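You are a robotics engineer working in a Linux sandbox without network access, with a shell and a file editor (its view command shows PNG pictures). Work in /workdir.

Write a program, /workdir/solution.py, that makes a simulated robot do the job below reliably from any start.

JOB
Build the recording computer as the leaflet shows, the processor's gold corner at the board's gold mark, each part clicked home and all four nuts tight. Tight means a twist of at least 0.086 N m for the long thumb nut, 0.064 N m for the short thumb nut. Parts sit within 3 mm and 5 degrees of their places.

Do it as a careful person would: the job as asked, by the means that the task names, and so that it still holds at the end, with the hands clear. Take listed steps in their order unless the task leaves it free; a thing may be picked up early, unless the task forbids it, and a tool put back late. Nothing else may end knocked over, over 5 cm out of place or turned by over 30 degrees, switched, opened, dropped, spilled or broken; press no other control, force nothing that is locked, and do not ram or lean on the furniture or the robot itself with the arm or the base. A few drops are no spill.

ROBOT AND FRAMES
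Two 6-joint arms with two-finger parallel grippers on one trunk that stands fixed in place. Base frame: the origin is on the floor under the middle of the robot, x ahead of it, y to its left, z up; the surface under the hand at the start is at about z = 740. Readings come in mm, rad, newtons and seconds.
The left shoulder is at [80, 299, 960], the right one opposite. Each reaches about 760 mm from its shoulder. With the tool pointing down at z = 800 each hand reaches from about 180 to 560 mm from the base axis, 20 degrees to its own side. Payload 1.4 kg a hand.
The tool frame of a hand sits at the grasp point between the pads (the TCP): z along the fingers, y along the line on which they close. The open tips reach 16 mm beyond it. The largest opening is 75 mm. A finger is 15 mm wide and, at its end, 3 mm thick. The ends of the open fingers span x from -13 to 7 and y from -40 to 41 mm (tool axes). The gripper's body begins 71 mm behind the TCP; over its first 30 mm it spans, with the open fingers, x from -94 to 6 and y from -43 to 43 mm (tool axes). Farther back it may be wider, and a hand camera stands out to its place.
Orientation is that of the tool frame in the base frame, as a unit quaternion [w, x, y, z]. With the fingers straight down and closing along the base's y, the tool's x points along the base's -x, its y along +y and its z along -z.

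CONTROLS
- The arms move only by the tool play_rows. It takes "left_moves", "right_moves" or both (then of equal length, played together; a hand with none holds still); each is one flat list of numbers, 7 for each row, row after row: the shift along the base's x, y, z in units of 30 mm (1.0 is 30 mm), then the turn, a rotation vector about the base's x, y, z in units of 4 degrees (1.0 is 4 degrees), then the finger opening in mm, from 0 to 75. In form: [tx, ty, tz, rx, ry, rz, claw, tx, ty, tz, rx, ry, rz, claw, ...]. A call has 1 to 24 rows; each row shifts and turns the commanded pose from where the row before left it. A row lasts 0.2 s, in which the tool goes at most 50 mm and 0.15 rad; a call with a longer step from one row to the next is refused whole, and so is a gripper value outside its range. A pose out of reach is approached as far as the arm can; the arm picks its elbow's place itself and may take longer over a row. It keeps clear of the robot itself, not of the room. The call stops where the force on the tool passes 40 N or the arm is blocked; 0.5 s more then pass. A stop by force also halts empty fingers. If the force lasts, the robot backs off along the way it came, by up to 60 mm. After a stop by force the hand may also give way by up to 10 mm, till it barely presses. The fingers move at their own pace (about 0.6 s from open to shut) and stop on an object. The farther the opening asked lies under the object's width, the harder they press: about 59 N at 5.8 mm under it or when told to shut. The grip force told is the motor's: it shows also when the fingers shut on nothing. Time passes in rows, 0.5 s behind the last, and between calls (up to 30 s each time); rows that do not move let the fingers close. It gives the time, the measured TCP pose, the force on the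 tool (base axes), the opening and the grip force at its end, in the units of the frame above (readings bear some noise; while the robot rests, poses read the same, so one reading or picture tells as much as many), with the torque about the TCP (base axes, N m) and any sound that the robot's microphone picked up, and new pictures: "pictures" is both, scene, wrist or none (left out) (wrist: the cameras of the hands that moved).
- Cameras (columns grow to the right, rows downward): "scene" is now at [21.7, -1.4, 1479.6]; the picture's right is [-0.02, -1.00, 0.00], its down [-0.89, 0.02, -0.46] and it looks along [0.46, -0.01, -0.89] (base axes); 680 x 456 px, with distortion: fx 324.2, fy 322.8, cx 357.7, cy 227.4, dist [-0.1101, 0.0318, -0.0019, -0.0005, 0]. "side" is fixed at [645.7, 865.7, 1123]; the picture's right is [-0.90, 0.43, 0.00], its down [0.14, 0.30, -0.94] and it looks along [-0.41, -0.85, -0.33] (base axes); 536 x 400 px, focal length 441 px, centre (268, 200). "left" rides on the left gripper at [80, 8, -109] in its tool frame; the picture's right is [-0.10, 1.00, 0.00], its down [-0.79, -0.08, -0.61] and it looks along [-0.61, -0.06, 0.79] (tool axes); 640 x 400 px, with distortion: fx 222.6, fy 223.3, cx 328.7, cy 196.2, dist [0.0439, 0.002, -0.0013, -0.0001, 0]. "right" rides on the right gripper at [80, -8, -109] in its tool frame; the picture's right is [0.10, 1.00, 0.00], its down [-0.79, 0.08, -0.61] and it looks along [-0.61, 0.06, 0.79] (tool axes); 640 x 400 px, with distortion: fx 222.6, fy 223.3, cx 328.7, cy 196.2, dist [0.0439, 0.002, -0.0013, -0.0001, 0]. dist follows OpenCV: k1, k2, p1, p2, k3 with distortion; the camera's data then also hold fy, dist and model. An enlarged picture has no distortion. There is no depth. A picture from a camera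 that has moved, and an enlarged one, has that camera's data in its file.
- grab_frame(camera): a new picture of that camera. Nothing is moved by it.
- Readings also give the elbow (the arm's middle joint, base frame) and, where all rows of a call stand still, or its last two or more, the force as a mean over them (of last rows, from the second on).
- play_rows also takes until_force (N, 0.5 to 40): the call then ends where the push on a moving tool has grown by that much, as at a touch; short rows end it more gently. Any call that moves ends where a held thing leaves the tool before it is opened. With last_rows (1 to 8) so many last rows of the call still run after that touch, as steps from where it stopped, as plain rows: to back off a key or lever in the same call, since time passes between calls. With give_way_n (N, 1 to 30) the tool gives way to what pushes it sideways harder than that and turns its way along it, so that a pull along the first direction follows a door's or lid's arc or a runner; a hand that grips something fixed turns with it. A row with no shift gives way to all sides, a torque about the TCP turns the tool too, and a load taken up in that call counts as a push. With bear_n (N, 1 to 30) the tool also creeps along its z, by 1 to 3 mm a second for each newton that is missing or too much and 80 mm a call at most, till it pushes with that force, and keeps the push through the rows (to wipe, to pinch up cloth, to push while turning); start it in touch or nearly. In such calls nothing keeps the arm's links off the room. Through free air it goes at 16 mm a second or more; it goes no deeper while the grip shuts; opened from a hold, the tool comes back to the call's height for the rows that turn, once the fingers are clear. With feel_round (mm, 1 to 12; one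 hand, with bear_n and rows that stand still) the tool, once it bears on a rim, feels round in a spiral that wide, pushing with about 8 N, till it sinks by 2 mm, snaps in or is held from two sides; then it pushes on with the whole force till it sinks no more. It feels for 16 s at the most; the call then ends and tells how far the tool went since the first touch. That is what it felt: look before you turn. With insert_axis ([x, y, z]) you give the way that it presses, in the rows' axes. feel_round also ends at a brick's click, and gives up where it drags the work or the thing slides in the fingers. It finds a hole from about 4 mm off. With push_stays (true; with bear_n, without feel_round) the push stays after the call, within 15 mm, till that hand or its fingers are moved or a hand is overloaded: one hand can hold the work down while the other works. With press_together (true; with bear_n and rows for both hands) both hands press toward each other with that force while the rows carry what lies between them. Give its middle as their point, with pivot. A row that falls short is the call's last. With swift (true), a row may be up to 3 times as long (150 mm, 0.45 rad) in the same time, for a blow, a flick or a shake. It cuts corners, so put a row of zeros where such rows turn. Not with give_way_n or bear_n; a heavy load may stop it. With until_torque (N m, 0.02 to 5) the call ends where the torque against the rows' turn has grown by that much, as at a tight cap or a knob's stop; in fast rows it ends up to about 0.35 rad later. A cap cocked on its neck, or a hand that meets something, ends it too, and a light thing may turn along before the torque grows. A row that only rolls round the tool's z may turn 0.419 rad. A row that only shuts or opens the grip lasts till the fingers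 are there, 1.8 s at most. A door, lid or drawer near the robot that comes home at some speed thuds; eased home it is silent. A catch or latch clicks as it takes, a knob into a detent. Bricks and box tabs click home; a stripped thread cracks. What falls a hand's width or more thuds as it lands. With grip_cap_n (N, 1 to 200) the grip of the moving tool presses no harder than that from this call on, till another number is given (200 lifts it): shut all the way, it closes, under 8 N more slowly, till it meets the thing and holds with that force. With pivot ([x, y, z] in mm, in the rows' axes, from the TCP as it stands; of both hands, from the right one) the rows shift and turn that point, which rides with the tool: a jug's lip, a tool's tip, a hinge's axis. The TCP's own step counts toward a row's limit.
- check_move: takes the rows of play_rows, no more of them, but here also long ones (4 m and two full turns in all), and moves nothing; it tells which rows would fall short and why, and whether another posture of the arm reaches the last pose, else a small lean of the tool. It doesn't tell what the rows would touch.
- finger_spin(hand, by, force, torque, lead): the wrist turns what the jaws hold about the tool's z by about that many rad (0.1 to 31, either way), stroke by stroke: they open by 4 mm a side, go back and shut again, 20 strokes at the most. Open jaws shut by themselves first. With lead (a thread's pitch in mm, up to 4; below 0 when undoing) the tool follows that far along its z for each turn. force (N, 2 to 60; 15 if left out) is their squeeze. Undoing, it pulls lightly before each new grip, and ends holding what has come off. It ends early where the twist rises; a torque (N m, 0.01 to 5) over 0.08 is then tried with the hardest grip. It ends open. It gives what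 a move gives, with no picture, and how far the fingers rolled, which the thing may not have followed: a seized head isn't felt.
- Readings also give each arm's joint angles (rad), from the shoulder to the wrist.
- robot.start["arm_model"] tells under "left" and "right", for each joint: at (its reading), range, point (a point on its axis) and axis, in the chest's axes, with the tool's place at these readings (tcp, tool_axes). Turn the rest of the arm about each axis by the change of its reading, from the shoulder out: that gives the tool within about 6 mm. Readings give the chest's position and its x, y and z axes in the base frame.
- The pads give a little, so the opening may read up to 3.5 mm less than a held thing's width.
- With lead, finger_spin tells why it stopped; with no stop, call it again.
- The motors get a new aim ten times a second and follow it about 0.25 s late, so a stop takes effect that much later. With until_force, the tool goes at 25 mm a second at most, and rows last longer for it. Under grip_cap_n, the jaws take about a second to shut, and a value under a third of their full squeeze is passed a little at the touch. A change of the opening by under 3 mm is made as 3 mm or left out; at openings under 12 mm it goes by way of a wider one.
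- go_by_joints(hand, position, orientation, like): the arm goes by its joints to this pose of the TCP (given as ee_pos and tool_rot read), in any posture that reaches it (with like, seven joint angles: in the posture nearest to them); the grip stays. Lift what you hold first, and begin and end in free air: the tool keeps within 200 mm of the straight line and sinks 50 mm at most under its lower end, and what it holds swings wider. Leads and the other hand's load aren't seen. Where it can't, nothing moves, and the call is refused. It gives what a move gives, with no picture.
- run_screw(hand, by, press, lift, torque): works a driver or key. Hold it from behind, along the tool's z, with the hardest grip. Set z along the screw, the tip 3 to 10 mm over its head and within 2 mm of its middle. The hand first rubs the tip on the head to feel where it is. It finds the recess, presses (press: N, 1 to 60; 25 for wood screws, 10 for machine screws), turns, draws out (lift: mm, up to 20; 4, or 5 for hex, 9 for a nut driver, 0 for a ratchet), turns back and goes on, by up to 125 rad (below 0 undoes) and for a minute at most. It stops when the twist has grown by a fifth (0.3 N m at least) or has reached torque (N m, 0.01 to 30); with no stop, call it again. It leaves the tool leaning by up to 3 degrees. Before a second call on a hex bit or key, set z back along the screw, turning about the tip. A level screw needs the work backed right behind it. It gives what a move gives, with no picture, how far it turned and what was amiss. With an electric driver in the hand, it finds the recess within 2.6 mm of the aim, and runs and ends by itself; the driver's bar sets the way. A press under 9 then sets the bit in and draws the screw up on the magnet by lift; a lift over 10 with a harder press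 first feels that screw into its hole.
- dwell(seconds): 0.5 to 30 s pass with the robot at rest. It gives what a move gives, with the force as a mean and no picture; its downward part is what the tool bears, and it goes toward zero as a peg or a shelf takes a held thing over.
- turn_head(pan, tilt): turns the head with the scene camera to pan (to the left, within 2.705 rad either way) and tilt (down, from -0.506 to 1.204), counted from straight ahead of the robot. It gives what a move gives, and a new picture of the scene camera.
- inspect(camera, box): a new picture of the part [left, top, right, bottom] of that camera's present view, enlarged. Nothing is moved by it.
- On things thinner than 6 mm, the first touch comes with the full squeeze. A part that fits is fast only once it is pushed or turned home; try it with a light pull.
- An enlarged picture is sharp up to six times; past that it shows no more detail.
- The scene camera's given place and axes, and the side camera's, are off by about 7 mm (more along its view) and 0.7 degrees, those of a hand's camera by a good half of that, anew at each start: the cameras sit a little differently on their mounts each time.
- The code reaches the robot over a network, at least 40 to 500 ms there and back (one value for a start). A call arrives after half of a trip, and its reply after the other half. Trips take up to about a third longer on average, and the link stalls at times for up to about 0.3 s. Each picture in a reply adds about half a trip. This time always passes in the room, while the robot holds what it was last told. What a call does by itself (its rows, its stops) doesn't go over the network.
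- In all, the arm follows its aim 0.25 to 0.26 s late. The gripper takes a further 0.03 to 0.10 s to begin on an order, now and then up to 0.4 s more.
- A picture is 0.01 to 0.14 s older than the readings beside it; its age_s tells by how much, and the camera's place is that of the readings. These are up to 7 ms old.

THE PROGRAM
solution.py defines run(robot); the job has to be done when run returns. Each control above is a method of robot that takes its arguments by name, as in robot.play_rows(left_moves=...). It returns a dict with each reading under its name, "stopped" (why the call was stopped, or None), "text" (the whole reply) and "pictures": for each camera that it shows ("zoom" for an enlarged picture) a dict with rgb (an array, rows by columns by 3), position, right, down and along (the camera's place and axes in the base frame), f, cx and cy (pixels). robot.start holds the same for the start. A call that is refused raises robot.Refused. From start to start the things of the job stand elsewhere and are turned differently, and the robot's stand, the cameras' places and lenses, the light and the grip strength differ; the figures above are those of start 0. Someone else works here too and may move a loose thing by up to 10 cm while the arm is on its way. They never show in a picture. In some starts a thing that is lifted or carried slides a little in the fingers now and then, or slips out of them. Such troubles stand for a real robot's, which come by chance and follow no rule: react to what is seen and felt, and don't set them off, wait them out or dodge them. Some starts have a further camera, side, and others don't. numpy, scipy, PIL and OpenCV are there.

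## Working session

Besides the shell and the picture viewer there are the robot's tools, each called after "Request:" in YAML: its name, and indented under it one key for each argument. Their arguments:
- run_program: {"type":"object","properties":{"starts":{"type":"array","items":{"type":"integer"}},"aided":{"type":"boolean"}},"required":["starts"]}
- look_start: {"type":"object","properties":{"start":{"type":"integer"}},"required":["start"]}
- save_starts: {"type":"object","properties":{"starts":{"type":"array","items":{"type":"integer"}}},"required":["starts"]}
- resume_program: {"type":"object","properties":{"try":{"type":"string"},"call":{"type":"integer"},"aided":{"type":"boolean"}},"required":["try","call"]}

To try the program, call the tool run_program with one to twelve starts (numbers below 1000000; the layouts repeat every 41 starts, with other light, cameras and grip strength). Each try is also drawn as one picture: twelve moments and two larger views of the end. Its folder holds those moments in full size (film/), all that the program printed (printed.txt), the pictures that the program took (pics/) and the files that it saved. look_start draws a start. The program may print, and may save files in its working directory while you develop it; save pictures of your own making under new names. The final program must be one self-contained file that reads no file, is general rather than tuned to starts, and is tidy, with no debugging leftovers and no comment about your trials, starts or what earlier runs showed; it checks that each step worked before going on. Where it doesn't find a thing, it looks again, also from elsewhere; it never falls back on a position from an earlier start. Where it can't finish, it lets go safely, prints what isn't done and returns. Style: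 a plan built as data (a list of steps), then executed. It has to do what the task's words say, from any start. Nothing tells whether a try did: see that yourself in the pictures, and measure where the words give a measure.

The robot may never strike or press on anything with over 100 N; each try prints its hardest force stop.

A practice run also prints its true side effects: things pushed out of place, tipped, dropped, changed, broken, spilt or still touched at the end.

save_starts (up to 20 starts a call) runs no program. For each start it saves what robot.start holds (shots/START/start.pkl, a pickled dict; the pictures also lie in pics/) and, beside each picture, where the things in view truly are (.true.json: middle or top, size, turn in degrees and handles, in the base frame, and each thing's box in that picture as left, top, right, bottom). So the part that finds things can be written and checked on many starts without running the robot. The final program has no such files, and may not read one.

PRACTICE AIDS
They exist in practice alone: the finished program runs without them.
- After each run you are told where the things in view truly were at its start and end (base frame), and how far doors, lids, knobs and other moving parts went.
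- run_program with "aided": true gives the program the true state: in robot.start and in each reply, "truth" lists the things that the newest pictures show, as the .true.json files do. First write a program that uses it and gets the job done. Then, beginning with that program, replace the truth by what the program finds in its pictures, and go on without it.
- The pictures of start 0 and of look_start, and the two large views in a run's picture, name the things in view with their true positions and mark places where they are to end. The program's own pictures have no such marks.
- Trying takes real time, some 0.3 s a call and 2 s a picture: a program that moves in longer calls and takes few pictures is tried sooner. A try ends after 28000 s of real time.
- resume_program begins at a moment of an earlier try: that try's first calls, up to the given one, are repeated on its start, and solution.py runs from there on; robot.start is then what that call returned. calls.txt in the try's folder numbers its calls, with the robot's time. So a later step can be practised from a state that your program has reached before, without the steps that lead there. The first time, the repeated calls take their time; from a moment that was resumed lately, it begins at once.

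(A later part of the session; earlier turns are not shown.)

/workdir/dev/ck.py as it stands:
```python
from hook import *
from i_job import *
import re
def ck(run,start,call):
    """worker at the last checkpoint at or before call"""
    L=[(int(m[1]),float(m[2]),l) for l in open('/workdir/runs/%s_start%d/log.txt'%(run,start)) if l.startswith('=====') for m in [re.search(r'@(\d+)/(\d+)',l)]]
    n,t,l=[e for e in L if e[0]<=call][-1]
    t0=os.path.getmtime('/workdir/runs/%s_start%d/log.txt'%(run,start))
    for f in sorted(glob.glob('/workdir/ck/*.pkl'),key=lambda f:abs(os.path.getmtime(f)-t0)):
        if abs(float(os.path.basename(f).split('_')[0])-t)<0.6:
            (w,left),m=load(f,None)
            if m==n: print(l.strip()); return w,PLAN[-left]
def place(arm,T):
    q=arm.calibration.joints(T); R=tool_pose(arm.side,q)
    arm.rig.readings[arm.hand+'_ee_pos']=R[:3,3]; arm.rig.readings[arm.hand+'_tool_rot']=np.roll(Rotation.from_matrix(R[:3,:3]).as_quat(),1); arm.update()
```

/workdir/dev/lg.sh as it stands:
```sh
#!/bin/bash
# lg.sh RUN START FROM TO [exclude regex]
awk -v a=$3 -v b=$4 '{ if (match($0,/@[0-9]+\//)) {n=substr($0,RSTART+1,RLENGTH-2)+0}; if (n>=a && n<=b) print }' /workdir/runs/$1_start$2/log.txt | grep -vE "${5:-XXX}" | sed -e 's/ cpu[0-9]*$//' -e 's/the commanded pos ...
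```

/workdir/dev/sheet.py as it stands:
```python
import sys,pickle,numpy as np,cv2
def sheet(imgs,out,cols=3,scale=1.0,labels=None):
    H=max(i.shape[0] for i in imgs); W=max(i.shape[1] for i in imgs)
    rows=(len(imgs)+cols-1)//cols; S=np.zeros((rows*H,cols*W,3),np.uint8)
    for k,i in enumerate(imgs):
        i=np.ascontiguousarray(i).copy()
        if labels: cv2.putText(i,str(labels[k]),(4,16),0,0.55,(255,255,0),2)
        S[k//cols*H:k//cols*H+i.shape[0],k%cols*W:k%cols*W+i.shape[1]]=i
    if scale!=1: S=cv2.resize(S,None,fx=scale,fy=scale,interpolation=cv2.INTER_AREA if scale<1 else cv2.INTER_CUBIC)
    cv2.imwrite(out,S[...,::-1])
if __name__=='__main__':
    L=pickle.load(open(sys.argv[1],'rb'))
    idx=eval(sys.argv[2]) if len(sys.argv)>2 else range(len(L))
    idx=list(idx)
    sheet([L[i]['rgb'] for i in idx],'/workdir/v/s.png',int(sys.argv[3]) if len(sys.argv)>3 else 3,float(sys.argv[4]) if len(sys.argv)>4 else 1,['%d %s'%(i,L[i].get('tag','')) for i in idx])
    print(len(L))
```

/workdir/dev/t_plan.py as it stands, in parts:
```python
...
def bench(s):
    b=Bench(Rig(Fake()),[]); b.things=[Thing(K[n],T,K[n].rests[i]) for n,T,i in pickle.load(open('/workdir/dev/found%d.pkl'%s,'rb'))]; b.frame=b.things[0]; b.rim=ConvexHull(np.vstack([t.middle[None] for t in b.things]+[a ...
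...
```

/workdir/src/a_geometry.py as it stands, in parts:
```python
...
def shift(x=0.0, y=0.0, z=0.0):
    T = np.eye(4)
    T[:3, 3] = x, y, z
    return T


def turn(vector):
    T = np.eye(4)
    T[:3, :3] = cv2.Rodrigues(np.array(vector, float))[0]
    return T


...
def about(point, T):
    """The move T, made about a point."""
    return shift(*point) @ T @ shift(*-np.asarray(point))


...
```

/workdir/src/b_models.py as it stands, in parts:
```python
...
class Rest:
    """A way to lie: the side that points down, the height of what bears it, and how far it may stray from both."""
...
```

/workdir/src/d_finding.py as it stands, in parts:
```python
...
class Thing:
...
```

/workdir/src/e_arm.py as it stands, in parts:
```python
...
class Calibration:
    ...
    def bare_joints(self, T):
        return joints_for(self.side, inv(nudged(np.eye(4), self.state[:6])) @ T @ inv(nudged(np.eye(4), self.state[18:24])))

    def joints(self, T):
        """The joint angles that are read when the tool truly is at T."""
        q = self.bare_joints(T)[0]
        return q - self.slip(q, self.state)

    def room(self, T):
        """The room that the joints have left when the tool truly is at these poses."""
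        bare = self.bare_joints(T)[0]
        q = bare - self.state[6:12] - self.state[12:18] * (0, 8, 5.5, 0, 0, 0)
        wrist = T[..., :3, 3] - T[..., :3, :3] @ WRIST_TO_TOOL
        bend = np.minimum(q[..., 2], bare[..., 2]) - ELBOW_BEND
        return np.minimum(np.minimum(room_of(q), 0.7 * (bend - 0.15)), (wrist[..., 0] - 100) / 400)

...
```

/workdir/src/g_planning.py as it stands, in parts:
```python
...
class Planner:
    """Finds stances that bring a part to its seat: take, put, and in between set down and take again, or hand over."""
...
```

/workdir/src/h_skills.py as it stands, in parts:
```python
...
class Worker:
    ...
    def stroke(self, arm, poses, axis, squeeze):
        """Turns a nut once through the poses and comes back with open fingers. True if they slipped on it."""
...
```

```bash
cd /workdir && W=110 dev/lg.sh 030 3 545 660 "look|frame|views|eased|travel" | head -70;  W=110 dev/lg.sh 030 5 500 570 "look|frame|views|eased|travel"
```

```text
 grip left 6.2 6.6 F [-0.9 -0.5 -0.2] [-0.0 -0.2 0.3|-0.4 1.2 0.5] @550/945
 hold 0.58 0.80 [0.1 -0.0 -0.1|-0.0 -0.1 0.0] [0.1 -0.1 -0.1|-1.4 -0.1 -0.0] SLIP
 hold 0.75 0.76 [0.3 -0.1 0.2|-0.0 -0.0 -0.3] [0.3 -0.1 0.2|-0.0 0.0 -0.4]
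 miss 13.05 [-0.4 -0.4 -0.6|1.7 2.1 31.6]
 hold 0.77 0.77 [0.4 -0.0 0.3|-0.1 -0.1 0.2] [0.4 0.0 0.3|-0.1 -0.1 0.4]
 miss 0.92 [-0.1 -0.1 -0.1|0.8 -0.1 -0.3]
 lower False h 5.6 F [-0.4 1. 0.5] [-0.3 0.2 -0.1|0.2 -0.8 5.6] @568/970
 felt ['the left tool went since the first touch: [-0.3, 0.4, -3.3]'] [2.1 1.8 8.8]
 lower True h 2.4 F [ 2.6 -1. 2.2] [1.6 -0.4 0.1|0.1 -0.2 2.4] @571/990
 press [ 0. 0. -3.5] [-0.1 -0.9 11.6] [-0.5 0.1 0.3|0.3 1.0 2.3]
 press [ 0. 0. -7.] [-1. 0.8 13.5] [-0.5 0.1 0.0|0.3 1.0 2.2]
 press [ 0. 0. -10.5] [-1.3 1.7 16.3] [-0.4 0.2 0.0|0.2 1.0 2.0]
 press [ 0. 0. -14.] [-0.9 1.8 22.4] [-0.4 0.1 0.0|0.2 1.1 1.5]
 press [ 0. 0. -17.5] [-0.1 1.3 22.8] [-0.4 0.1 0.0|-0.2 1.2 1.4]
 press [ 0. 0. -21.] [-0.3 -0.4 20.3] [-0.5 -0.2 0.0|-0.3 1.2 1.4]
 press [ 0. 0. -24.5] [ 0.9 -0.5 22.9] [-0.4 0.1 0.0|-1.4 1.7 0.5]
 press [ 0. 0. -28.] [-0.6 -0.3 23.8] [-0.4 -0.0 0.0|-2.4 2.2 -0.1]
 press [ 0. 0. -31.5] [ 0. -0.4 24.1] [-0.2 0.3 0.0|-3.1 2.5 -1.0]
 press [ 0. 0. -35.] [ 0.4 2.3 23.8] [-0.2 0.1 -0.1|-3.5 2.4 -1.4]
 press [ 0. 0. -38.5] [-2. 0.2 27.5] [-0.2 0.1 -0.1|-4.6 2.8 -2.3]
 press [ 0. 0. -42.] [-0.1 1.5 32.4] [-0.1 0.3 -0.0|-4.5 3.1 -2.5]
 hold 0.75 0.76 [0.1 1.7 -0.1|0.8 -0.1 -0.7] [0.0 2.1 -0.1|1.0 -0.0 -0.7]
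 miss 12.88 [-2.2 0.3 -0.0|0.1 -1.7 29.3]
 hold 0.77 0.79 [0.2 1.7 -0.1|0.8 -0.1 -0.9] [0.2 2.2 -0.0|1.0 -0.1 -1.0]
 miss 0.74 [-0.1 0.1 -0.3|0.3 -0.2 -0.7]
 lower False h 2.7 F [1.9 0.8 2.8] [0.0 0.0 0.2|-0.2 -0.3 2.7] @601/1016
 press [ 0. 0. -3.5] [ 1.4 -0.6 14.7] [0.1 -0.1 -0.0|-0.4 -0.0 2.5]
 press [ 0. 0. -7.] [-0.2 -0.3 18.4] [0.2 0.0 0.0|-0.6 0.2 2.3]
 press [ 0. 0. -10.5] [-0.6 1.6 23.2] [0.2 -0.1 0.0|-0.7 0.6 2.0]
 press [ 0. 0. -14.] [ 1.1 1.1 24.6] [0.3 0.1 0.0|-1.6 1.0 1.2]
 press [ 0. 0. -17.5] [-1.1 1.1 22.4] [0.3 -0.0 0.0|-1.1 1.1 1.3]
 press [ 0. 0. -21.] [-0.9 0.2 24.7] [0.4 0.2 0.0|-1.9 1.4 -0.0]
 press [ 0. 0. -24.5] [ 0.6 0. 24.2] [0.4 0.2 0.0|-3.5 2.0 -0.4]
 press [ 0. 0. -28.] [-0.3 -2. 25.7] [0.4 0.2 0.1|-3.7 2.7 -1.0]
 press [ 0. 0. -31.5] [-0.9 0.5 29.2] [0.6 0.4 0.2|-4.1 3.1 -1.6]
 press [ 0. 0. -35.] [-1.3 2.1 25.6] [0.5 0.3 0.2|-3.8 2.9 -1.5]
 press [ 0. 0. -38.5] [ 0. -0.6 34.4] [0.5 0.3 0.2|-4.1 3.6 -1.9]
 press [ 0. 0. -42.] [-0.7 2.8 18.2] [-0.2 -0.4 0.2|-0.7 0.9 2.1] stopped in row 1 (left hand): the force on t
 hold 0.75 0.77 [-0.0 2.0 -0.1|1.1 0.0 -0.6] [-0.0 2.4 -0.0|1.3 0.0 -0.5]
 miss 11.57 [-1.7 0.4 0.2|-0.4 -1.9 26.6]
 hold 0.75 0.78 [0.1 1.8 -0.1|1.0 -0.1 -0.3] [0.0 2.5 0.0|1.3 -0.1 -0.2]
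 miss 1.19 [0.5 -0.1 -0.2|0.1 1.1 -0.4]
 lower False h 5.0 F [ 0.8 -0.3 -0.8] [0.1 -0.2 -0.2|0.1 -0.4 5.0] @627/1039
 felt ['the left tool went since the first touch: [-0.5, 0.3, -3.3]'] [4.3 8. 8.1]
 lower True h 2.0 F [ 1.8 -1.2 0.6] [2.3 -0.4 0.2|-0.4 -0.2 2.0] @630/1060
 press [ 0. 0. -3.5] [ 2.7 -2.1 11.5] [-0.0 -0.0 0.2|-0.2 0.1 1.9]
 press [ 0. 0. -7.] [ 1.6 -1. 15.2] [-0.1 -0.1 0.2|-0.5 0.3 1.7]
 press [ 0. 0. -10.5] [-1. 0.6 18.5] [-0.2 -0.2 0.0|-0.5 0.2 1.3]
 press [ 0. 0. -14.] [ 0.4 0.4 23.9] [-0.2 -0.1 0.1|-0.7 0.1 0.8]
 press [ 0. 0. -17.5] [-0.4 0.1 23.9] [-0.2 -0.0 0.1|-1.2 0.7 0.7]
 press [ 0. 0. -21.] [ 0.2 2.8 24.8] [-0.1 -0.1 0.2|-2.4 1.5 0.1]
 press [ 0. 0. -24.5] [-0.2 2.6 23.4] [0.1 0.0 0.1|-2.7 1.6 -1.0]
 press [ 0. 0. -28.] [ 0.3 6. 26.5] [0.1 0.1 0.0|-2.5 1.3 -1.5]
 press [ 0. 1.5 -31.5] [ 0.1 1.7 25.7] [0.5 0.3 0.1|-4.4 2.8 -2.3]
 press [ 0. 1.5 -35. ] [-1.5 1.6 27.4] [0.6 0.3 0.1|-4.3 2.9 -2.3]
 press [ 0. 1.5 -38.5] [-1.5 2.1 33.8] [0.6 0.4 0.1|-4.4 3.1 -2.7]
TROUBLE Trouble the memory stick does not go home @643/1072
route 0.7 ['l3', 'l4'] @643/1072
TROUBLE Trouble there is no clear way for the left arm @644/1072
route 3.6 ['l3', 'l4'] @644/1072
 hold 0.75 0.76 [-0.0 2.0 -0.0|0.8 0.0 -1.2] [-0.0 2.5 0.0|1.0 0.0 -1.3]
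 miss 12.80 [-2.7 0.2 -0.2|-0.6 -2.4 28.2]
 hold 0.75 0.78 [0.0 2.0 -0.0|0.7 -0.0 -1.0] [-0.1 2.4 0.1|1.0 0.1 -1.3]
 miss 0.88 [-0.5 0.2 0.2|-0.6 -0.2 0.2]
 lower False h 3.3 F [ 1.5 -1.8 -0.9] [-0.2 0.1 0.1|0.0 0.2 3.3] @657/1102
 press [ 0. 0. -3.5] [-1.7 0.9 4.1] [0.1 0.1 -0.0|0.6 0.6 3.1]
 press [ 0. 0. -7.] [-2. 0. 9.8] [0.2 0.2 -0.0|0.6 0.8 2.9]
 press [ 0. 0. -10.5] [ 0.1 -0.8 12.6] [0.2 0.1 -0.1|0.6 0.9 2.7]
 press [ 0. 0. -14.] [-0.1 -0.1 10.7] [0.2 0.3 -0.0|0.5 1.0 1.6]
 press [ 0. 0. -17.5] [ 1. -0.3 9.3] [0.2 0.2 -0.0|0.3 0.9 0.5] heard: snap
 lower False h 3.9 F [-4.2 -0.1 1.8] [-0.0 -0.2 0.0|-0.1 0.5 3.9] @502/1016
 felt ['the left tool went since the first touch: [-0.2, -0.5, -2.8]'] [-1.8 -0.9 7.7]
 lower True h 0.1 F [ 2.5 -3. 10. ] [-0.3 0.1 0.2|0.1 0.3 0.1] @505/1036
 press [ 0. 0. -3.5] [-0.1 -0.8 7.2] [-0.1 -0.0 0.1|0.1 0.4 0.1]
 press [ 0. 0. -7.] [ 2.5 -0.4 11.6] [-0.1 -0.0 0.0|-0.3 -0.1 -0.5]
 press [ 0. 0. -10.5] [ 1.3 -0.9 13.7] [-0.1 -0.0 -0.0|-0.5 -0.3 -0.7]
 press [ 0. 0. -14.] [-1.5 -0.2 16.3] [-0.1 -0.1 -0.0|-0.5 -0.3 -1.0]
 press [ 0. 0. -17.5] [ 1.1 -3.2 15. ] [-0.2 -0.2 -0.0|-0.5 -0.3 -2.0] heard: snap
 press [ 0. -0.1 -21. ] [-1.6 -0.4 20.8] [-0.2 -0.2 -0.0|0.4 -0.7 -2.5] heard: snap
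 measure 0.70 [0.2 -0.3 -0.1|0.6 -0.7 -0.0]
===== click in memory stick 1 @519/1054
route 0.4 ['l4', 'l0'] @519/1054
 sight memory stick [((0.78), (0.78))] 6.5 [-1.3 -0.1 -0.1|0.2 -1.1 0.1]
 sight memory stick [((0.78), (0.79))] 6.5 [-0.5 -0.1 0.3|-0.1 -0.2 0.0]
 grip left 6.1 6.6 F [-1.1 -0.9 -0.3] [0.0 -0.1 -0.2|-0.5 0.8 -0.2] @537/1086
 hold 0.77 0.82 [0.1 -0.0 0.0|-0.1 0.0 -0.0] [0.1 -0.3 0.0|-0.6 0.0 0.1]
 hold 0.70 0.75 [0.0 0.0 -0.3|-0.2 -0.0 0.0] [0.1 -0.6 -0.3|-0.6 -0.1 0.9]
 miss 11.66 [0.1 0.1 0.2|0.1 1.2 28.9]
 hold 0.59 0.78 [0.0 -0.0 -0.2|-0.0 -0.0 0.0] [0.1 -0.8 -0.3|-0.8 -0.1 1.2] SLIP
 miss 1.15 [-0.8 -0.2 0.3|0.1 -0.0 -1.5]
 lower False h 4.4 F [ 0. -0.6 1.3] [0.6 -0.0 0.2|0.1 1.1 4.4] @556/1117
 felt ['the left tool went since the first touch: [-0.3, -0.4, -2.6]'] [ 2.2 -9.1 9.7]
 lower True h 2.4 F [ 2. -1. 2.3] [-1.4 -0.5 0.1|0.7 -0.6 2.4] @559/1138
 press [ 0. 0. -3.5] [-1.9 2.7 8.4] [-0.5 -0.3 -0.1|0.2 -1.0 2.0]
 press [ 0. 0. -7.] [ 1.1 -1.3 12.2] [-0.5 -0.2 -0.1|-0.1 -0.8 1.9]
 press [ 0. 0. -10.5] [ 2.4 -1.1 13.7] [-0.5 -0.3 -0.0|-0.7 -0.4 1.6]
 press [ 0. 0. -14.] [ 0. 0.9 18. ] [-0.5 -0.3 0.1|-0.9 -0.6 1.4]
 press [ 0. 0. -17.5] [-1.9 1. 19.7] [-0.6 -0.2 0.1|-1.3 -0.8 1.1]
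 press [ 0. 0. -21.] [-0.9 1.6 21.7] [-0.7 -0.1 0.2|-0.4 -1.1 0.8]
 press [ 0. 0. -24.5] [ 0.2 0.9 25.5] [-0.8 0.1 0.2|-1.6 -0.2 -0.0]
 press [ 0. 0. -28.] [-1.2 2.7 28. ] [-0.7 0.2 0.2|-1.2 -0.5 -1.0]
 press [ 0. 0. -31.5] [ 0.5 2.7 26.6] [-0.6 0.4 0.1|-3.8 0.3 -2.1]
 press [ 0. 0. -35.] [-1. 3.4 29.3] [-0.6 0.4 0.1|-3.0 -0.3 -2.8]
 press [ 0. 0.2 -38.5] [-1.1 -0.3 28.7] [-0.5 0.5 0.1|-3.6 0.2 -3.2]
```

```bash
cd /workdir && ls runs/030_start4/o06[3-7]* runs/030_start3/o05[5-9]* runs/030_start3/o06[0-6]*; ls runs/030_start3/pics | wc -l;  ls runs/030_start3/pics | head -5; ls runs/030_start3/
```

```text
runs/030_start3/o0552_0hold.jpg
runs/030_start3/o0558_1hold.jpg
runs/030_start3/o0558_2hold.jpg
runs/030_start3/o0565_3hold.jpg
runs/030_start3/o0565_4hold.jpg
runs/030_start3/o0590_5hold.jpg
runs/030_start3/o0590_6hold.jpg
runs/030_start3/o0596_7hold.jpg
runs/030_start3/o0596_8hold.jpg
runs/030_start3/o0620_0hold.jpg
runs/030_start3/o0620_9hold.jpg
runs/030_start3/o0625_1hold.jpg
runs/030_start3/o0625_2hold.jpg
runs/030_start3/o0649_3hold.jpg
runs/030_start3/o0649_4hold.jpg
runs/030_start3/o0653_5hold.jpg
runs/030_start3/o0653_6hold.jpg
runs/030_start4/o0634_2hold.jpg
runs/030_start4/o0641_3air.jpg
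runs/030_start4/o0643_4air.jpg
runs/030_start4/o0650_5hold.jpg
runs/030_start4/o0654_6air.jpg
runs/030_start4/o0658_7air.jpg
runs/030_start4/o0666_8hold.jpg
runs/030_start4/o0671_0hold.jpg
runs/030_start4/o0671_9hold.jpg
runs/030_start4/o0679_1hold.jpg
runs/030_start4/o0679_2hold.jpg
640
000_left.json
000_left.png
000_right.json
000_right.png
000_scene.json
calls.txt
film
film.png
log.txt
o0031_1survey.jpg
o0058_2search.jpg
o0063_3sight.jpg
o0068_4sight.jpg
o0073_5hold.jpg
o0078_6hold.jpg
o0078_7hold.jpg
o0091_8hold.jpg
o0091_9hold.jpg
o0104_0hold.jpg
o0104_1hold.jpg
o0109_2hold.jpg
o0109_3hold.jpg
o0130_4sight.jpg
o0134_5sight.jpg
o0143_6hold.jpg
o0148_7hold.jpg
o0148_8hold.jpg
o0153_0hold.jpg
o0153_9hold.jpg
o0164_1measure.jpg
o0164_2measure.jpg
o0171_3sight.jpg
o0175_4sight.jpg
o0179_5hold.jpg
o0184_6hold.jpg
o0184_7hold.jpg
o0193_8hold.jpg
o0193_9hold.jpg
o0206_0measure.jpg
o0206_1measure.jpg
o0213_2sight.jpg
o0217_3sight.jpg
o0229_4hold.jpg
o0235_5hold.jpg
o0235_6hold.jpg
o0240_7hold.jpg
o0240_8hold.jpg
o0249_0measure.jpg
o0249_9measure.jpg
o0350_1measure.jpg
o0350_2measure.jpg
o0355_3sight.jpg
o0358_4sight.jpg
o0363_5sight.jpg
o0369_6hold.jpg
o0375_7hold.jpg
o0375_8hold.jpg
o0381_0hold.jpg
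o0381_9hold.jpg
o0394_1hold.jpg
o0394_2hold.jpg
o0399_3hold.jpg
o0399_4hold.jpg
o0411_5measure.jpg
o0411_6measure.jpg
o0484_7measure.jpg
o0484_8measure.jpg
o0489_9sight.jpg
o0492_0sight.jpg
o0497_1hold.jpg
o0504_2hold.jpg
o0504_3hold.jpg
o0510_4hold.jpg
o0510_5hold.jpg
o0532_6measure.jpg
o0532_7measure.jpg
o0538_8sight.jpg
o0544_9sight.jpg
o0552_0hold.jpg
o0558_1hold.jpg
o0558_2hold.jpg
o0565_3hold.jpg
o0565_4hold.jpg
o0590_5hold.jpg
o0590_6hold.jpg
o0596_7hold.jpg
o0596_8hold.jpg
o0620_0hold.jpg
o0620_9hold.jpg
o0625_1hold.jpg
o0625_2hold.jpg
o0649_3hold.jpg
o0649_4hold.jpg
o0653_5hold.jpg
o0653_6hold.jpg
o0670_7measure.jpg
o0670_8measure.jpg
o0675_9sight.jpg
o0678_0sight.jpg
o0684_1hold.jpg
o0689_2hold.jpg
o0689_3hold.jpg
o0694_4hold.jpg
o0694_5hold.jpg
o0719_6hold.jpg
o0719_7hold.jpg
o0725_8hold.jpg
o0725_9hold.jpg
o0740_0hold.jpg
o0740_1hold.jpg
o0745_2hold.jpg
o0745_3hold.jpg
o0757_4hold.jpg
o0757_5hold.jpg
o0762_6hold.jpg
o0762_7hold.jpg
o0783_8measure.jpg
o0783_9measure.jpg
o0787_0sight.jpg
o0790_1sight.jpg
o0795_2hold.jpg
o0801_3hold.jpg
o0801_4hold.jpg
o0807_5hold.jpg
o0807_6hold.jpg
o0819_7measure.jpg
o0819_8measure.jpg
o0824_9sight.jpg
o0827_0sight.jpg
o0835_1hold.jpg
o0840_2hold.jpg
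o0840_3hold.jpg
o0846_4hold.jpg
o0846_5hold.jpg
o0864_6measure.jpg
o0864_7measure.jpg
o0869_8sight.jpg
o0873_9sight.jpg
o0880_0hold.jpg
o0885_1hold.jpg
o0885_2hold.jpg
o0896_3hold.jpg
o0896_4hold.jpg
o0913_5measure.jpg
o0913_6measure.jpg
o0919_7sight.jpg
o0922_8sight.jpg
o0928_9hold.jpg
o0934_0hold.jpg
o0934_1hold.jpg
o0941_2hold.jpg
o0941_3hold.jpg
o0955_4measure.jpg
o0955_5measure.jpg
o0961_6sight.jpg
o0965_7sight.jpg
o0969_8sight.jpg
o0973_9sight.jpg
pics
printed.txt
solution.py
texts.txt
truth.txt
```

```bash
cd /workdir && cat > dev/sh.py <<'EOF'
import sys,glob,cv2
from sheet import sheet
fs=[f for p in sys.argv[3:] for f in sorted(glob.glob('/workdir/runs/'+p))]
sheet([cv2.imread(f)[...,::-1] for f in fs],'/workdir/v/s.png',int(sys.argv[1]),float(sys.argv[2]),[f.split('/')[-1][:-4] for f in fs])
EOF
python dev/sh.py 2 1.1 '030_start4/o0641*' '030_start3/o0596*' '030_start3/o0653_6*'
```

```text
(no output)
```

View /workdir/v/s.png

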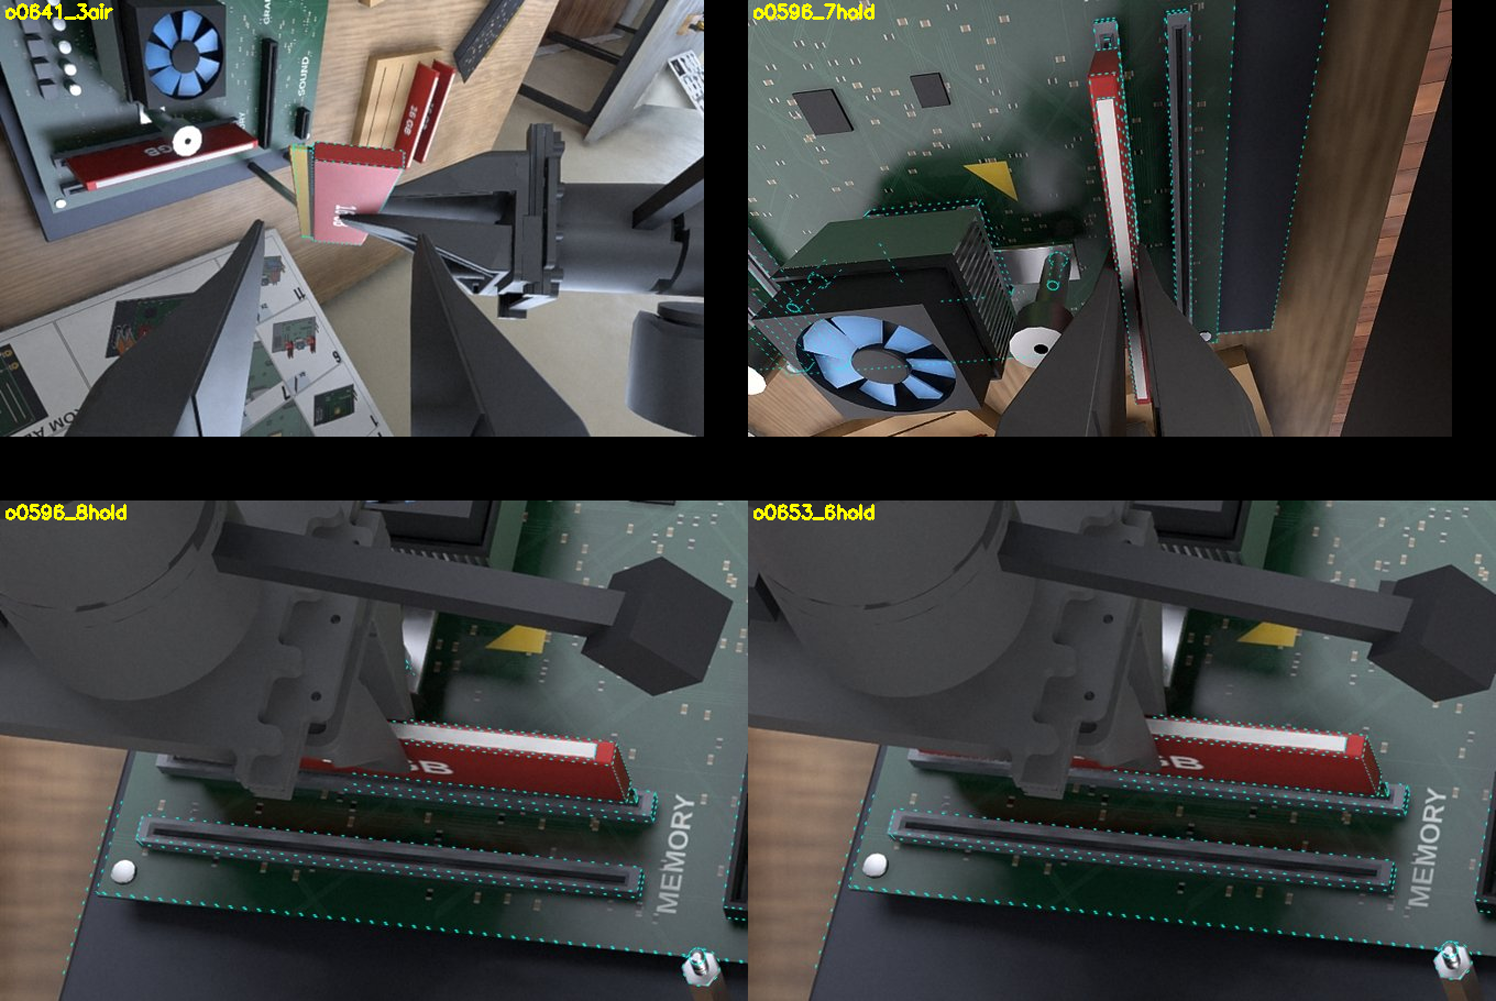

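```bash
cd /workdir && W=150 dev/lg.sh 030 4 1120 1290 "look|frame|views|press|hold" | head -60; awk '$1>=1140 && $1<=1176' runs/030_start4/texts.txt | cut -c1-250
```

```text
TROUBLE Trouble the left arm did not get there: None @1166/2178
strokes left 150 4.799999999999997 @1167/2178
 travel left 2 [539.5 109.3 882.7] tilt 30 @1167/2178
TROUBLE Trouble the left arm did not get there: None @1168/2180
strokes left 150 4.799999999999997 @1169/2180
 travel left 1 [539.5 109.3 882.7] tilt 30 @1169/2180
TROUBLE Trouble the left arm did not get there: None @1174/2185
strokes left 150 4.799999999999997 @1175/2185
 travel left 3 [540.1 109.6 882.7] tilt 30 @1175/2185
 stroke 0.18 F [-8.5 0.1 -0.1] 18.5 [0.1 -0.1 0.5|-0.6 -1.1 -0.5]
 stroke 0.14 F [-7.3 0. 0.8] 18.5 [0.1 -0.0 0.4|-0.9 -1.3 0.1]
 measure 0.84 [0.0 -0.0 -0.0|-0.0 -0.2 0.5]
===== screw on short nut 2 @1203/2228
route 2.2 ['r0', 'r0', 'l15', 'l15'] @1203/2228
 travel left 41 [ 200. 560. 1000.] tilt 0 @1203/2228
 travel right 24 [ 321.6 -384.1 792. ] tilt 0 @1205/2240
 sight short nut [((0.85), (0.85)), ((0.37), (0.43))] 0 [0.1 0.0 17.0|0.1 -0.4 -0.1]
 sight short nut [((0.84), (0.85)), ((0.36), (0.41))] 0 [0.0 -0.2 -5.6|0.0 0.1 -0.3]
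 grip right 17.6 20 F [-0.1 0.4 1.6] [0.0 -0.1 -0.1|0.6 0.2 -0.7] @1214/2255
 travel right 22 [ 320.2 -160. 791.2] tilt 0 @1216/2257
 travel right 30 [ 200. -560. 1000.] tilt 0 @1224/2271
 travel left 45 [ 322.7 -157.3 791.4] tilt 15 @1226/2279
 sight short nut [((0.88), (0.89)), ((0.42), (0.45))] 0 [0.0 -0.0 9.6|0.1 -0.2 -0.0]
 sight short nut [((0.85), (0.85)), ((0.36), (0.38))] 0 [0.0 0.0 -8.6|0.0 -0.1 -0.1]
 grip left 17.5 20 F [0. 0.8 0.4] [-0.0 0.2 -0.0|1.1 -1.0 1.3] @1242/2306
 travel left 27 [540.4 156.4 894.7] tilt 15 @1245/2308
 miss 11.57 [-0.3 0.0 0.2|-0.9 -0.5 28.8]
 miss 1.15 [0.1 0.4 0.3|-1.1 0.3 0.4]
 lower False h 4.2 F [ 2.5 -3.3 7.4] [0.7 -0.4 -0.2|1.2 2.1 4.2] @1260/2328
 felt ['the left tool went since the first touch: [0.6, 0.1, -0.1]'] [-1.5 0. 10. ]
 eased stopped in row 2 (left hand): the force on the tool changed by as much as was asked; the commanded pose now lies on the row's line, as far alon
 lower True h 3.7 F [-0.8 -0.2 5. ] [1.3 -1.1 0.7|2.1 0.7 3.7] @1263/2349
 travel left 1 [540.4 156.4 894.7] tilt 15 @1265/2351
 miss 10.49 [-0.1 0.5 -0.1|0.6 0.2 26.1]
 miss 0.35 [-0.3 0.2 -0.0|-0.1 -0.2 0.7]
 lower False h -1.1 F [-1.7 1.4 1.6] [0.2 0.0 -0.1|-0.4 -0.3 -1.1] @1276/2362
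 measure 0.89 [0.1 -0.3 -0.0|-0.3 -0.4 -0.7]
strokes left 180 4.799999999999997 @1283/2364
 travel left 23 [542.5 156.8 883.8] tilt 15 @1283/2364
TROUBLE Trouble the left arm did not get there: None @1285/2377
strokes left 180 4.799999999999997 @1286/2377
 travel left 1 [542.5 156.8 883.8] tilt 15 @1286/2377
 stroke 0.11 F [-2.9 0.9 -3.4] 19.3 [-0.9 -5.3 -0.8|-3.4 0.3 -0.6]
 stroke 0.07 F [-4.7 1.7 -0.3] 18.7 [-1.3 -5.3 -0.4|-3.1 0.9 -0.9]
 stroke 0.10 F [-5.5 3.1 0. ] 18.7 [-0.5 -5.6 -0.0|-3.1 1.7 -1.2]
 stroke 0.06 F [-4.6 0.8 0.9] 18.5 [-0.8 -5.4 -0.3|-3.3 1.2 -0.5]
 stroke 0.13 F [-2.7 0.3 0.2] 18.5 [-0.7 -5.2 -0.2|-3.7 -0.1 -0.0]
 stroke 0.07 F [ 8.5 -2. 0.3] 18.5 [-0.9 -5.2 -0.3|-3.4 -0.5 -0.5]
 stroke 0.12 F [-2.6 1.3 0.2] 18.5 [-0.8 -5.4 -0.3|-3.6 0.5 -0.5]
 stroke 0.03 F [ 7.5 -1.9 -0.1] 18.5 [-1.1 -5.1 0.0|-3.2 0.6 -0.6]
 stroke 0.08 F [-0.4 0.5 0.1] 18.5 [-0.6 -4.8 -0.3|-3.3 1.2 -0.7]
 stroke 0.09 F [ 1.3 1.5 -0.2] 18.5 [-0.7 -5.2 -0.1|-3.6 0.1 -0.6]
 stroke 0.06 F [-2.5 0.6 0.8] 19.4 [-0.9 -5.0 -0.0|-3.7 0.4 -0.7]
 stroke 0.04 F [-2.7 0. -0.1] 18.5 [-0.9 -4.9 -0.3|-3.6 0.5 -1.0]
 stroke 0.09 F [-5.4 2.2 0.5] 18.5 [-0.6 -4.7 -0.5|-3.5 0.1 -0.9]
 stroke 0.03 F [-5.7 1.7 0.2] 18.5 [-0.8 -4.9 -0.2|-3.7 0.4 -1.0]
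 stroke 0.12 F [-4.7 1.7 -0.2] 18.5 [-0.8 -4.7 0.0|-3.1 1.4 -0.2]
 stroke 0.21 F [-5.2 2.2 0.6] 19.6 [-1.2 -4.6 0.6|-4.4 -1.2 -0.1]
 stroke -0.01 F [-1.6 -2.2 -0.1] 0.0 [-0.6 -6.1 -0.3|7.0 -8.8 2.9] stopped in row 17 (left hand): the held thing left the tool; 
 measure 0.82 [-0.1 -0.1 0.0|-0.2 0.1 0.6]
```

```bash
cd /workdir && head -5 runs/030_start4/calls.txt | cut -c1-300; sed -n '1283,1290p' runs/030_start4/calls.txt | cut -c1-400; W=150 dev/lg.sh 030 4 1050 1166 "look|frame|views|press|hold"; awk '$1>=1050 && $1<=1290' runs/030_start4/texts.txt | cut -c1-250
```

```text
1 2.9 s play_rows
2 4.6 s play_rows
3 5.9 s turn_head
4 8.7 s dwell
5 8.9 s inspect
1283 2366.7 s inspect
1284 2373.3 s play_rows
1285 2376.7 s play_rows
1286 2376.9 s inspect
1287 2378.4 s play_rows
1288 2378.6 s inspect
1289 2379.2 s inspect
1290 2379.6 s inspect
===== screw on short nut 1 @1054/1919
route 1.7 ['l45', 'l45'] @1054/1919
 travel left 23 [ 350.8 -250.5 789. ] tilt 45 @1054/1919
 sight short nut [((0.88), (0.89)), ((0.16), (0.26))] 0 [0.1 0.1 6.4|1.0 -0.7 -0.0]
 sight short nut [((0.85), (0.87)), ((0.16), (0.23))] 0 [-0.0 -0.0 3.3|-0.4 0.3 -0.1]
 grip left 18.4 20 F [-1.3 2.3 0.6] [0.0 -0.1 -0.2|0.3 -0.2 0.1] @1063/1934
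 travel left 25 [534.6 114. 890.8] tilt 45 @1066/1936
 miss 11.26 [0.1 0.3 -0.2|-3.5 -0.1 26.7]
 miss 1.48 [0.1 0.1 -0.1|-1.0 -1.0 1.4]
 lower False h -0.3 F [-0.4 0.5 1.3] [0.2 -0.2 0.1|0.3 -0.4 -0.3] @1083/1957
 measure 0.94 [0.1 0.2 0.1|0.4 -0.0 0.3]
strokes left 150 4.799999999999997 @1090/1960
 travel left 29 [539.5 109.3 882.7] tilt 30 @1090/1960
 stroke 0.07 F [-8.5 0.8 0.5] 19.3 [0.6 0.2 0.2|-1.0 0.9 -0.1]
 stroke 0.04 F [ 7.3 -2.8 0.2] 17.8 [-0.2 0.1 -0.2|0.0 -2.3 -0.2]
 stroke 0.12 F [-8. 1.3 -0.5] 18.9 [0.0 0.0 -0.1|-0.4 -1.8 -0.4]
 stroke 0.02 F [-1.1 -1.2 -0.1] 19.1 [-0.0 -0.2 -0.0|-0.6 -1.8 -0.6]
 stroke -0.06 F [10.4 -3.3 -0.3] 18.0 [0.1 -0.0 -0.0|-0.5 -1.8 -0.5]
 stroke 0.05 F [-7.2 0.7 0.3] 18.7 [-0.1 -0.1 0.2|-0.6 -2.1 0.3]
 stroke 0.05 F [ 1.6 -0.1 0.2] 18.7 [-0.1 -0.0 -0.0|-0.2 -2.0 -0.2]
 stroke 0.04 F [-6.4 0.9 -0.3] 17.8 [-0.0 -0.0 0.1|-0.3 -2.6 -1.5]
 stroke 0.06 F [-8.1 1.9 0. ] 18.7 [-0.0 0.1 0.4|-0.6 -2.2 -0.3]
 stroke 0.03 F [-8.6 1.7 -0.4] 18.9 [-0.0 -0.0 0.1|-0.6 -2.6 0.1]
 stroke 0.08 F [ 0.1 -2.7 0.4] 17.8 [-0.1 -0.1 0.1|-0.3 -2.5 -0.0]
 stroke 0.09 F [-9.1 1.8 0.2] 18.7 [-0.2 0.0 -0.3|-0.4 -2.3 -0.4]
 stroke 0.06 F [-6.3 -0.8 0.4] 18.9 [-0.5 0.0 -0.0|-0.1 -2.8 -0.2]
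 stroke 0.08 F [-6.6 -0.5 -1. ] 18.0 [-0.4 -0.0 0.1|-0.4 -2.5 -1.4]
 stroke 0.08 F [-8.8 0.7 -0.2] 18.5 [-1.2 0.2 0.1|-0.5 -4.4 0.7]
 stroke 0.15 F [-8.2 0.3 0.1] 18.5 [0.3 0.2 0.3|-0.3 -0.4 -0.6]
 stroke 0.14 F [-10.2 0. 0.2] 18.5 [-0.0 0.1 0.5|-0.2 0.2 -0.2]
TROUBLE Trouble the left arm did not get there: None @1166/2178
1183 stopped in row 1 (left hand): the held thing left the tool; the commanded pose is now the measured one
1261 the left tool went since the first touch: [0.6, 0.1, -0.1]
1262 stopped in row 2 (left hand): the force on the tool changed by as much as was asked; the commanded pose now lies on the row's line, as far along as the tool got
```

```bash
cd /workdir/dev && cat > t_lim.py <<'EOF'
from ck import *
for s,c,seat in ((4,1210,POSTS[0]),(4,1400,POSTS[1]),(8,440,STUDS[1])):
    w,step=ck('030',s,c); fr=w.bench.frame.pose; S=shift(*seat,92 if s==4 else 43.3)
    nut=Thing(SHORT_NUT if s==4 else LONG_NUT,fr@S,Rest(-Z))
    w.bench.things=[t for t in w.bench.things if norm(t.middle-nut.middle)>10]+[nut]
    st,span=Planner(w.bench,nut,fr@S,0).stroke(); cal=st.arm.calibration
    print(st.arm.hand,np.degrees(span),'offsets',np.degrees(cal.state[6:12]))
    for a in np.linspace(0,span,4):
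        T=about((fr@S)[:3,3],turn(-Z*a))@st.tool; print(cal.bare_joints(T)[0],cal.joints(T),round(float(cal.room(T)),2), cal.joints(shift(z=30)@T)[3].round(2))
EOF
python t_lim.py; cd ..; W=150 dev/lg.sh 030 8 440 600 "look|frame|views|press|hold"; W=150 dev/lg.sh 030 5 815 845 "look|frame|views|press"
```

```text
===== screw on short nut 2 @1203/2228 cpu313
left 149.99999999999997 offsets [-1.11  0.43 -0.45  3.06 -2.52 -4.5 ]
[0.44 1.11 0.65 1.35 2.08 1.5 ] [0.46 1.09 0.66 1.3  2.13 1.57] 0.18 1.48
[0.39 0.75 1.34 0.62 1.84 0.53] [0.42 0.73 1.35 0.56 1.89 0.61] 0.67 0.66
[ 0.31  0.73  1.4   0.54  1.38 -0.32] [ 0.33  0.7   1.41  0.48  1.42 -0.24] 0.71 0.59
[ 0.25  0.98  0.91  1.12  1.06 -1.26] [ 0.27  0.96  0.92  1.06  1.1  -1.18] 0.37 1.18
===== click in drive 1 @1369/2618 cpu330
left 180.0 offsets [-1.14  0.4  -0.49  3.14 -2.51 -4.55]
[0.26 1.08 0.7  1.39 1.83 1.59] [0.28 1.06 0.71 1.35 1.87 1.67] 0.2 1.51
[0.26 0.94 0.96 1.04 1.7  0.53] [0.28 0.92 0.97 0.98 1.74 0.61] 0.4 1.1
[ 0.25  0.94  0.96  1.03  1.44 -0.49] [ 0.28  0.92  0.98  0.98  1.48 -0.41] 0.4 1.09
[ 0.25  1.07  0.72  1.38  1.3  -1.56] [ 0.27  1.04  0.73  1.33  1.34 -1.48] 0.21 1.48
===== screw on long nut 2 @298/470 cpu55
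right 194.99999999999997 offsets [-0.92  0.4  -0.51  0.07 -0.36  0.14]
[ 0.45  0.97  0.99  1.16  1.3  -1.41] [ 0.47  0.95  0.99  1.16  1.31 -1.41] 0.38 1.27
[ 0.46  0.88  1.17  0.86  1.49 -0.27] [ 0.47  0.86  1.17  0.86  1.5  -0.27] 0.55 0.96
[0.47 0.91 1.11 0.97 1.76 0.85] [0.48 0.89 1.11 0.97 1.77 0.85] 0.5 1.07
[0.47 1.05 0.85 1.38 1.8  2.01] [0.48 1.03 0.84 1.38 1.81 2.01] 0.05 1.5
TROUBLE Trouble the nut does not get tight @447/748
strokes right 195 1.4318995042852976 @448/748
 travel right 2 [495.8 -84.7 864.1] tilt 15 @448/748
 stroke 0.00 F [-1.6 -1.8 0.6] 0.0 [-4.0 -0.8 2.4|2.9 -17.5 3.3] stopped in row 24 (right hand): the held thing left the tool; 
 stroke -0.05 F [ 0.8 -0.9 0.6] 0.4 [-0.7 -3.8 1.0|17.9 1.2 3.0] stopped in row 16 (right hand): the held thing left the tool; 
 measure 0.86 [-0.1 -0.1 -0.0|-0.1 0.0 1.3]
TROUBLE Trouble the right arm did not get there: None @474/790
strokes right 195 1.3397951033432491 @475/790
 travel right 3 [495.8 -84.7 864.1] tilt 15 @475/790
 stroke 0.03 F [ 0.6 0.1 -0.1] 0.0 [-6.1 0.4 0.6|2.9 -21.4 -7.8] stopped in row 24 (right hand): the held thing left the tool; 
 stroke 0.17 F [-6.4 -3.9 -0.4] 18.9 [0.2 0.2 1.4|0.4 -0.4 -1.3]
 measure 0.84 [-0.0 -0.2 0.0|-0.2 -0.0 1.4]
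 stroke -0.07 F [-3.5 -2.1 0.5] 0.0 [1.0 -2.4 -0.1|15.4 8.8 2.0] stopped in row 12 (right hand): the held thing left the tool; 
 stroke 0.38 F [-4. -3. 0.3] 18.4 [0.2 -0.5 1.9|0.2 -1.9 -0.2]
 measure 0.85 [-0.0 -0.2 0.0|-0.2 0.0 1.4]
 stroke 0.29 F [-3.2 -2.7 -1.2] 18.3 [0.0 -0.4 1.7|-0.2 -2.5 -0.5]
 stroke 0.37 F [-4.7 -3.3 0.2] 17.8 [0.4 -0.3 2.1|0.0 -2.7 -0.6]
 measure 0.87 [-0.0 -0.2 0.0|-0.1 0.0 1.4]
TROUBLE Trouble the nut does not get tight @546/906
strokes right 195 1.3597642289448686 @547/906
 travel right 1 [495.8 -84.7 864.1] tilt 15 @547/906
 stroke 0.00 F [1.7 0.1 0. ] 0.0 [1.5 -4.5 2.0|17.6 5.4 4.8] stopped in row 13 (right hand): the held thing left the tool; 
 stroke 0.15 F [9.1 5.7 0.5] 17.8 [0.8 -0.7 1.2|0.1 -2.0 0.3]
 stroke -0.03 F [ 0.8 -0.3 0.1] 0.0 [1.6 -3.8 -3.5|16.8 6.4 4.3] stopped in row 14 (right hand): the held thing left the tool; 
 measure 0.86 [-0.0 -0.2 -0.0|-0.1 0.0 1.3]
TROUBLE Trouble the right arm did not get there: None @578/958
 travel right 31 [ 200. -560. 1000.] tilt 0 @578/958
 grip left 59.4 61 F [ 1.4 -0.6 0. ] [-0.0 -0.1 -0.0|0.7 0.9 0.6] @822/1578
 hold 0.68 0.70 [-0.2 0.0 0.2|-0.9 -0.0 0.2] [-0.2 -0.0 0.2|-1.1 0.0 0.4]
 travel left 38 [ 445.8 100.6 1007. ] tilt 86 @824/1580
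TROUBLE Trouble the left arm did not get there: None @826/1591
route 6.0 ['l84', 'la56', 'ra58', 'r45'] @826/1591
 travel left 15 [415. 103.4 993.8] tilt 56 @826/1591
 travel right 30 [ 424.1 10.2 1025.6] tilt 58 @827/1596
 sight held 0.75 [-1.2 -0.7 -1.0|-2.0 -1.3 3.0]
 sight held 0.73 [0.4 -0.2 0.4|-0.8 1.2 -0.6]
 grip right 17.4 16.6 F [-1.8 -1.4 0. ] [0.1 -0.2 -0.2|-0.5 0.0 -1.1] @835/1612
TROUBLE Trouble the left arm did not get there: None @837/1616
route 1.5 ['r57', 'r45'] @837/1616
 travel left 37 [ 200. 560. 1000.] tilt 0 @838/1616
 travel right 24 [342.8 72. 861.8] tilt 45 @840/1627
 hold 0.69 0.72 [0.3 -1.0 -0.0|-0.0 0.1 -0.4] [0.2 -0.1 -0.1|-0.1 0.1 -0.7]
 miss 12.44 [-0.7 0.2 0.6|-4.3 -5.3 26.3]
 hold 0.73 0.74 [0.2 -1.2 -0.0|0.0 0.1 -0.6] [0.3 -1.4 0.0|0.1 0.1 -0.7]
 miss 0.58 [0.2 -0.1 0.1|0.3 -0.3 -0.0]
```

```bash
cd /workdir && ls runs/030_start4/pics | awk -F_ '$1>=430 && $1<=520' | grep png | tr '\n' ' '; grep -c inspect runs/030_start4/calls.txt; awk '$4=="inspect"||$4=="turn_head"{n++; if ($1>=1160 && $1<=1292) printf "%s:%s ",$1,n}' runs/030_start4/calls.txt; cat runs/030_start4/pics/$(ls runs/030_start4/pics | grep json | tail -1)
```

```text
434_zoom.png 435_zoom.png 437_zoom.png 438_zoom.png 445_zoom.png 446_zoom.png 449_zoom.png 450_zoom.png 451_zoom.png 455_zoom.png 456_zoom.png 457_zoom.png 466_zoom.png 468_zoom.png 469_zoom.png 470_zoom.png 473_zoom.png 475_zoom.png 476_zoom.png 486_zoom.png 487_zoom.png 488_zoom.png 489_zoom.png 490_zoom.png 495_zoom.png 496_zoom.png 497_zoom.png 427
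1167:344 1169:345 1171:346 1172:347 1173:348 1175:349 1177:350 1178:351 1179:352 1199:353 1200:354 1201:355 1202:356 1207:357 1208:358 1210:359 1211:360 1216:361 1218:362 1219:363 1229:364 1230:365 1235:366 1236:367 1244:368 1245:369 1248:370 1249:371 1250:372 1253:373 1254:374 1255:375 1265:376 1267:377 1268:378 1269:379 1273:380 1274:381 1275:382 1279:383 1280:384 1281:385 1282:386 1283:387 1286:388 1288:389 1289:390 1290:391 {"position": [22.3, 2.2, 1480.2], "right": [0.0313, -0.9995, 0.0], "down": [-0.8817, -0.0276, -0.471], "along": [0.4707, 0.0148, -0.8821], "f": 1689.2, "cx": 563.8, "cy": 372.9, "age_s": 0.05}
```

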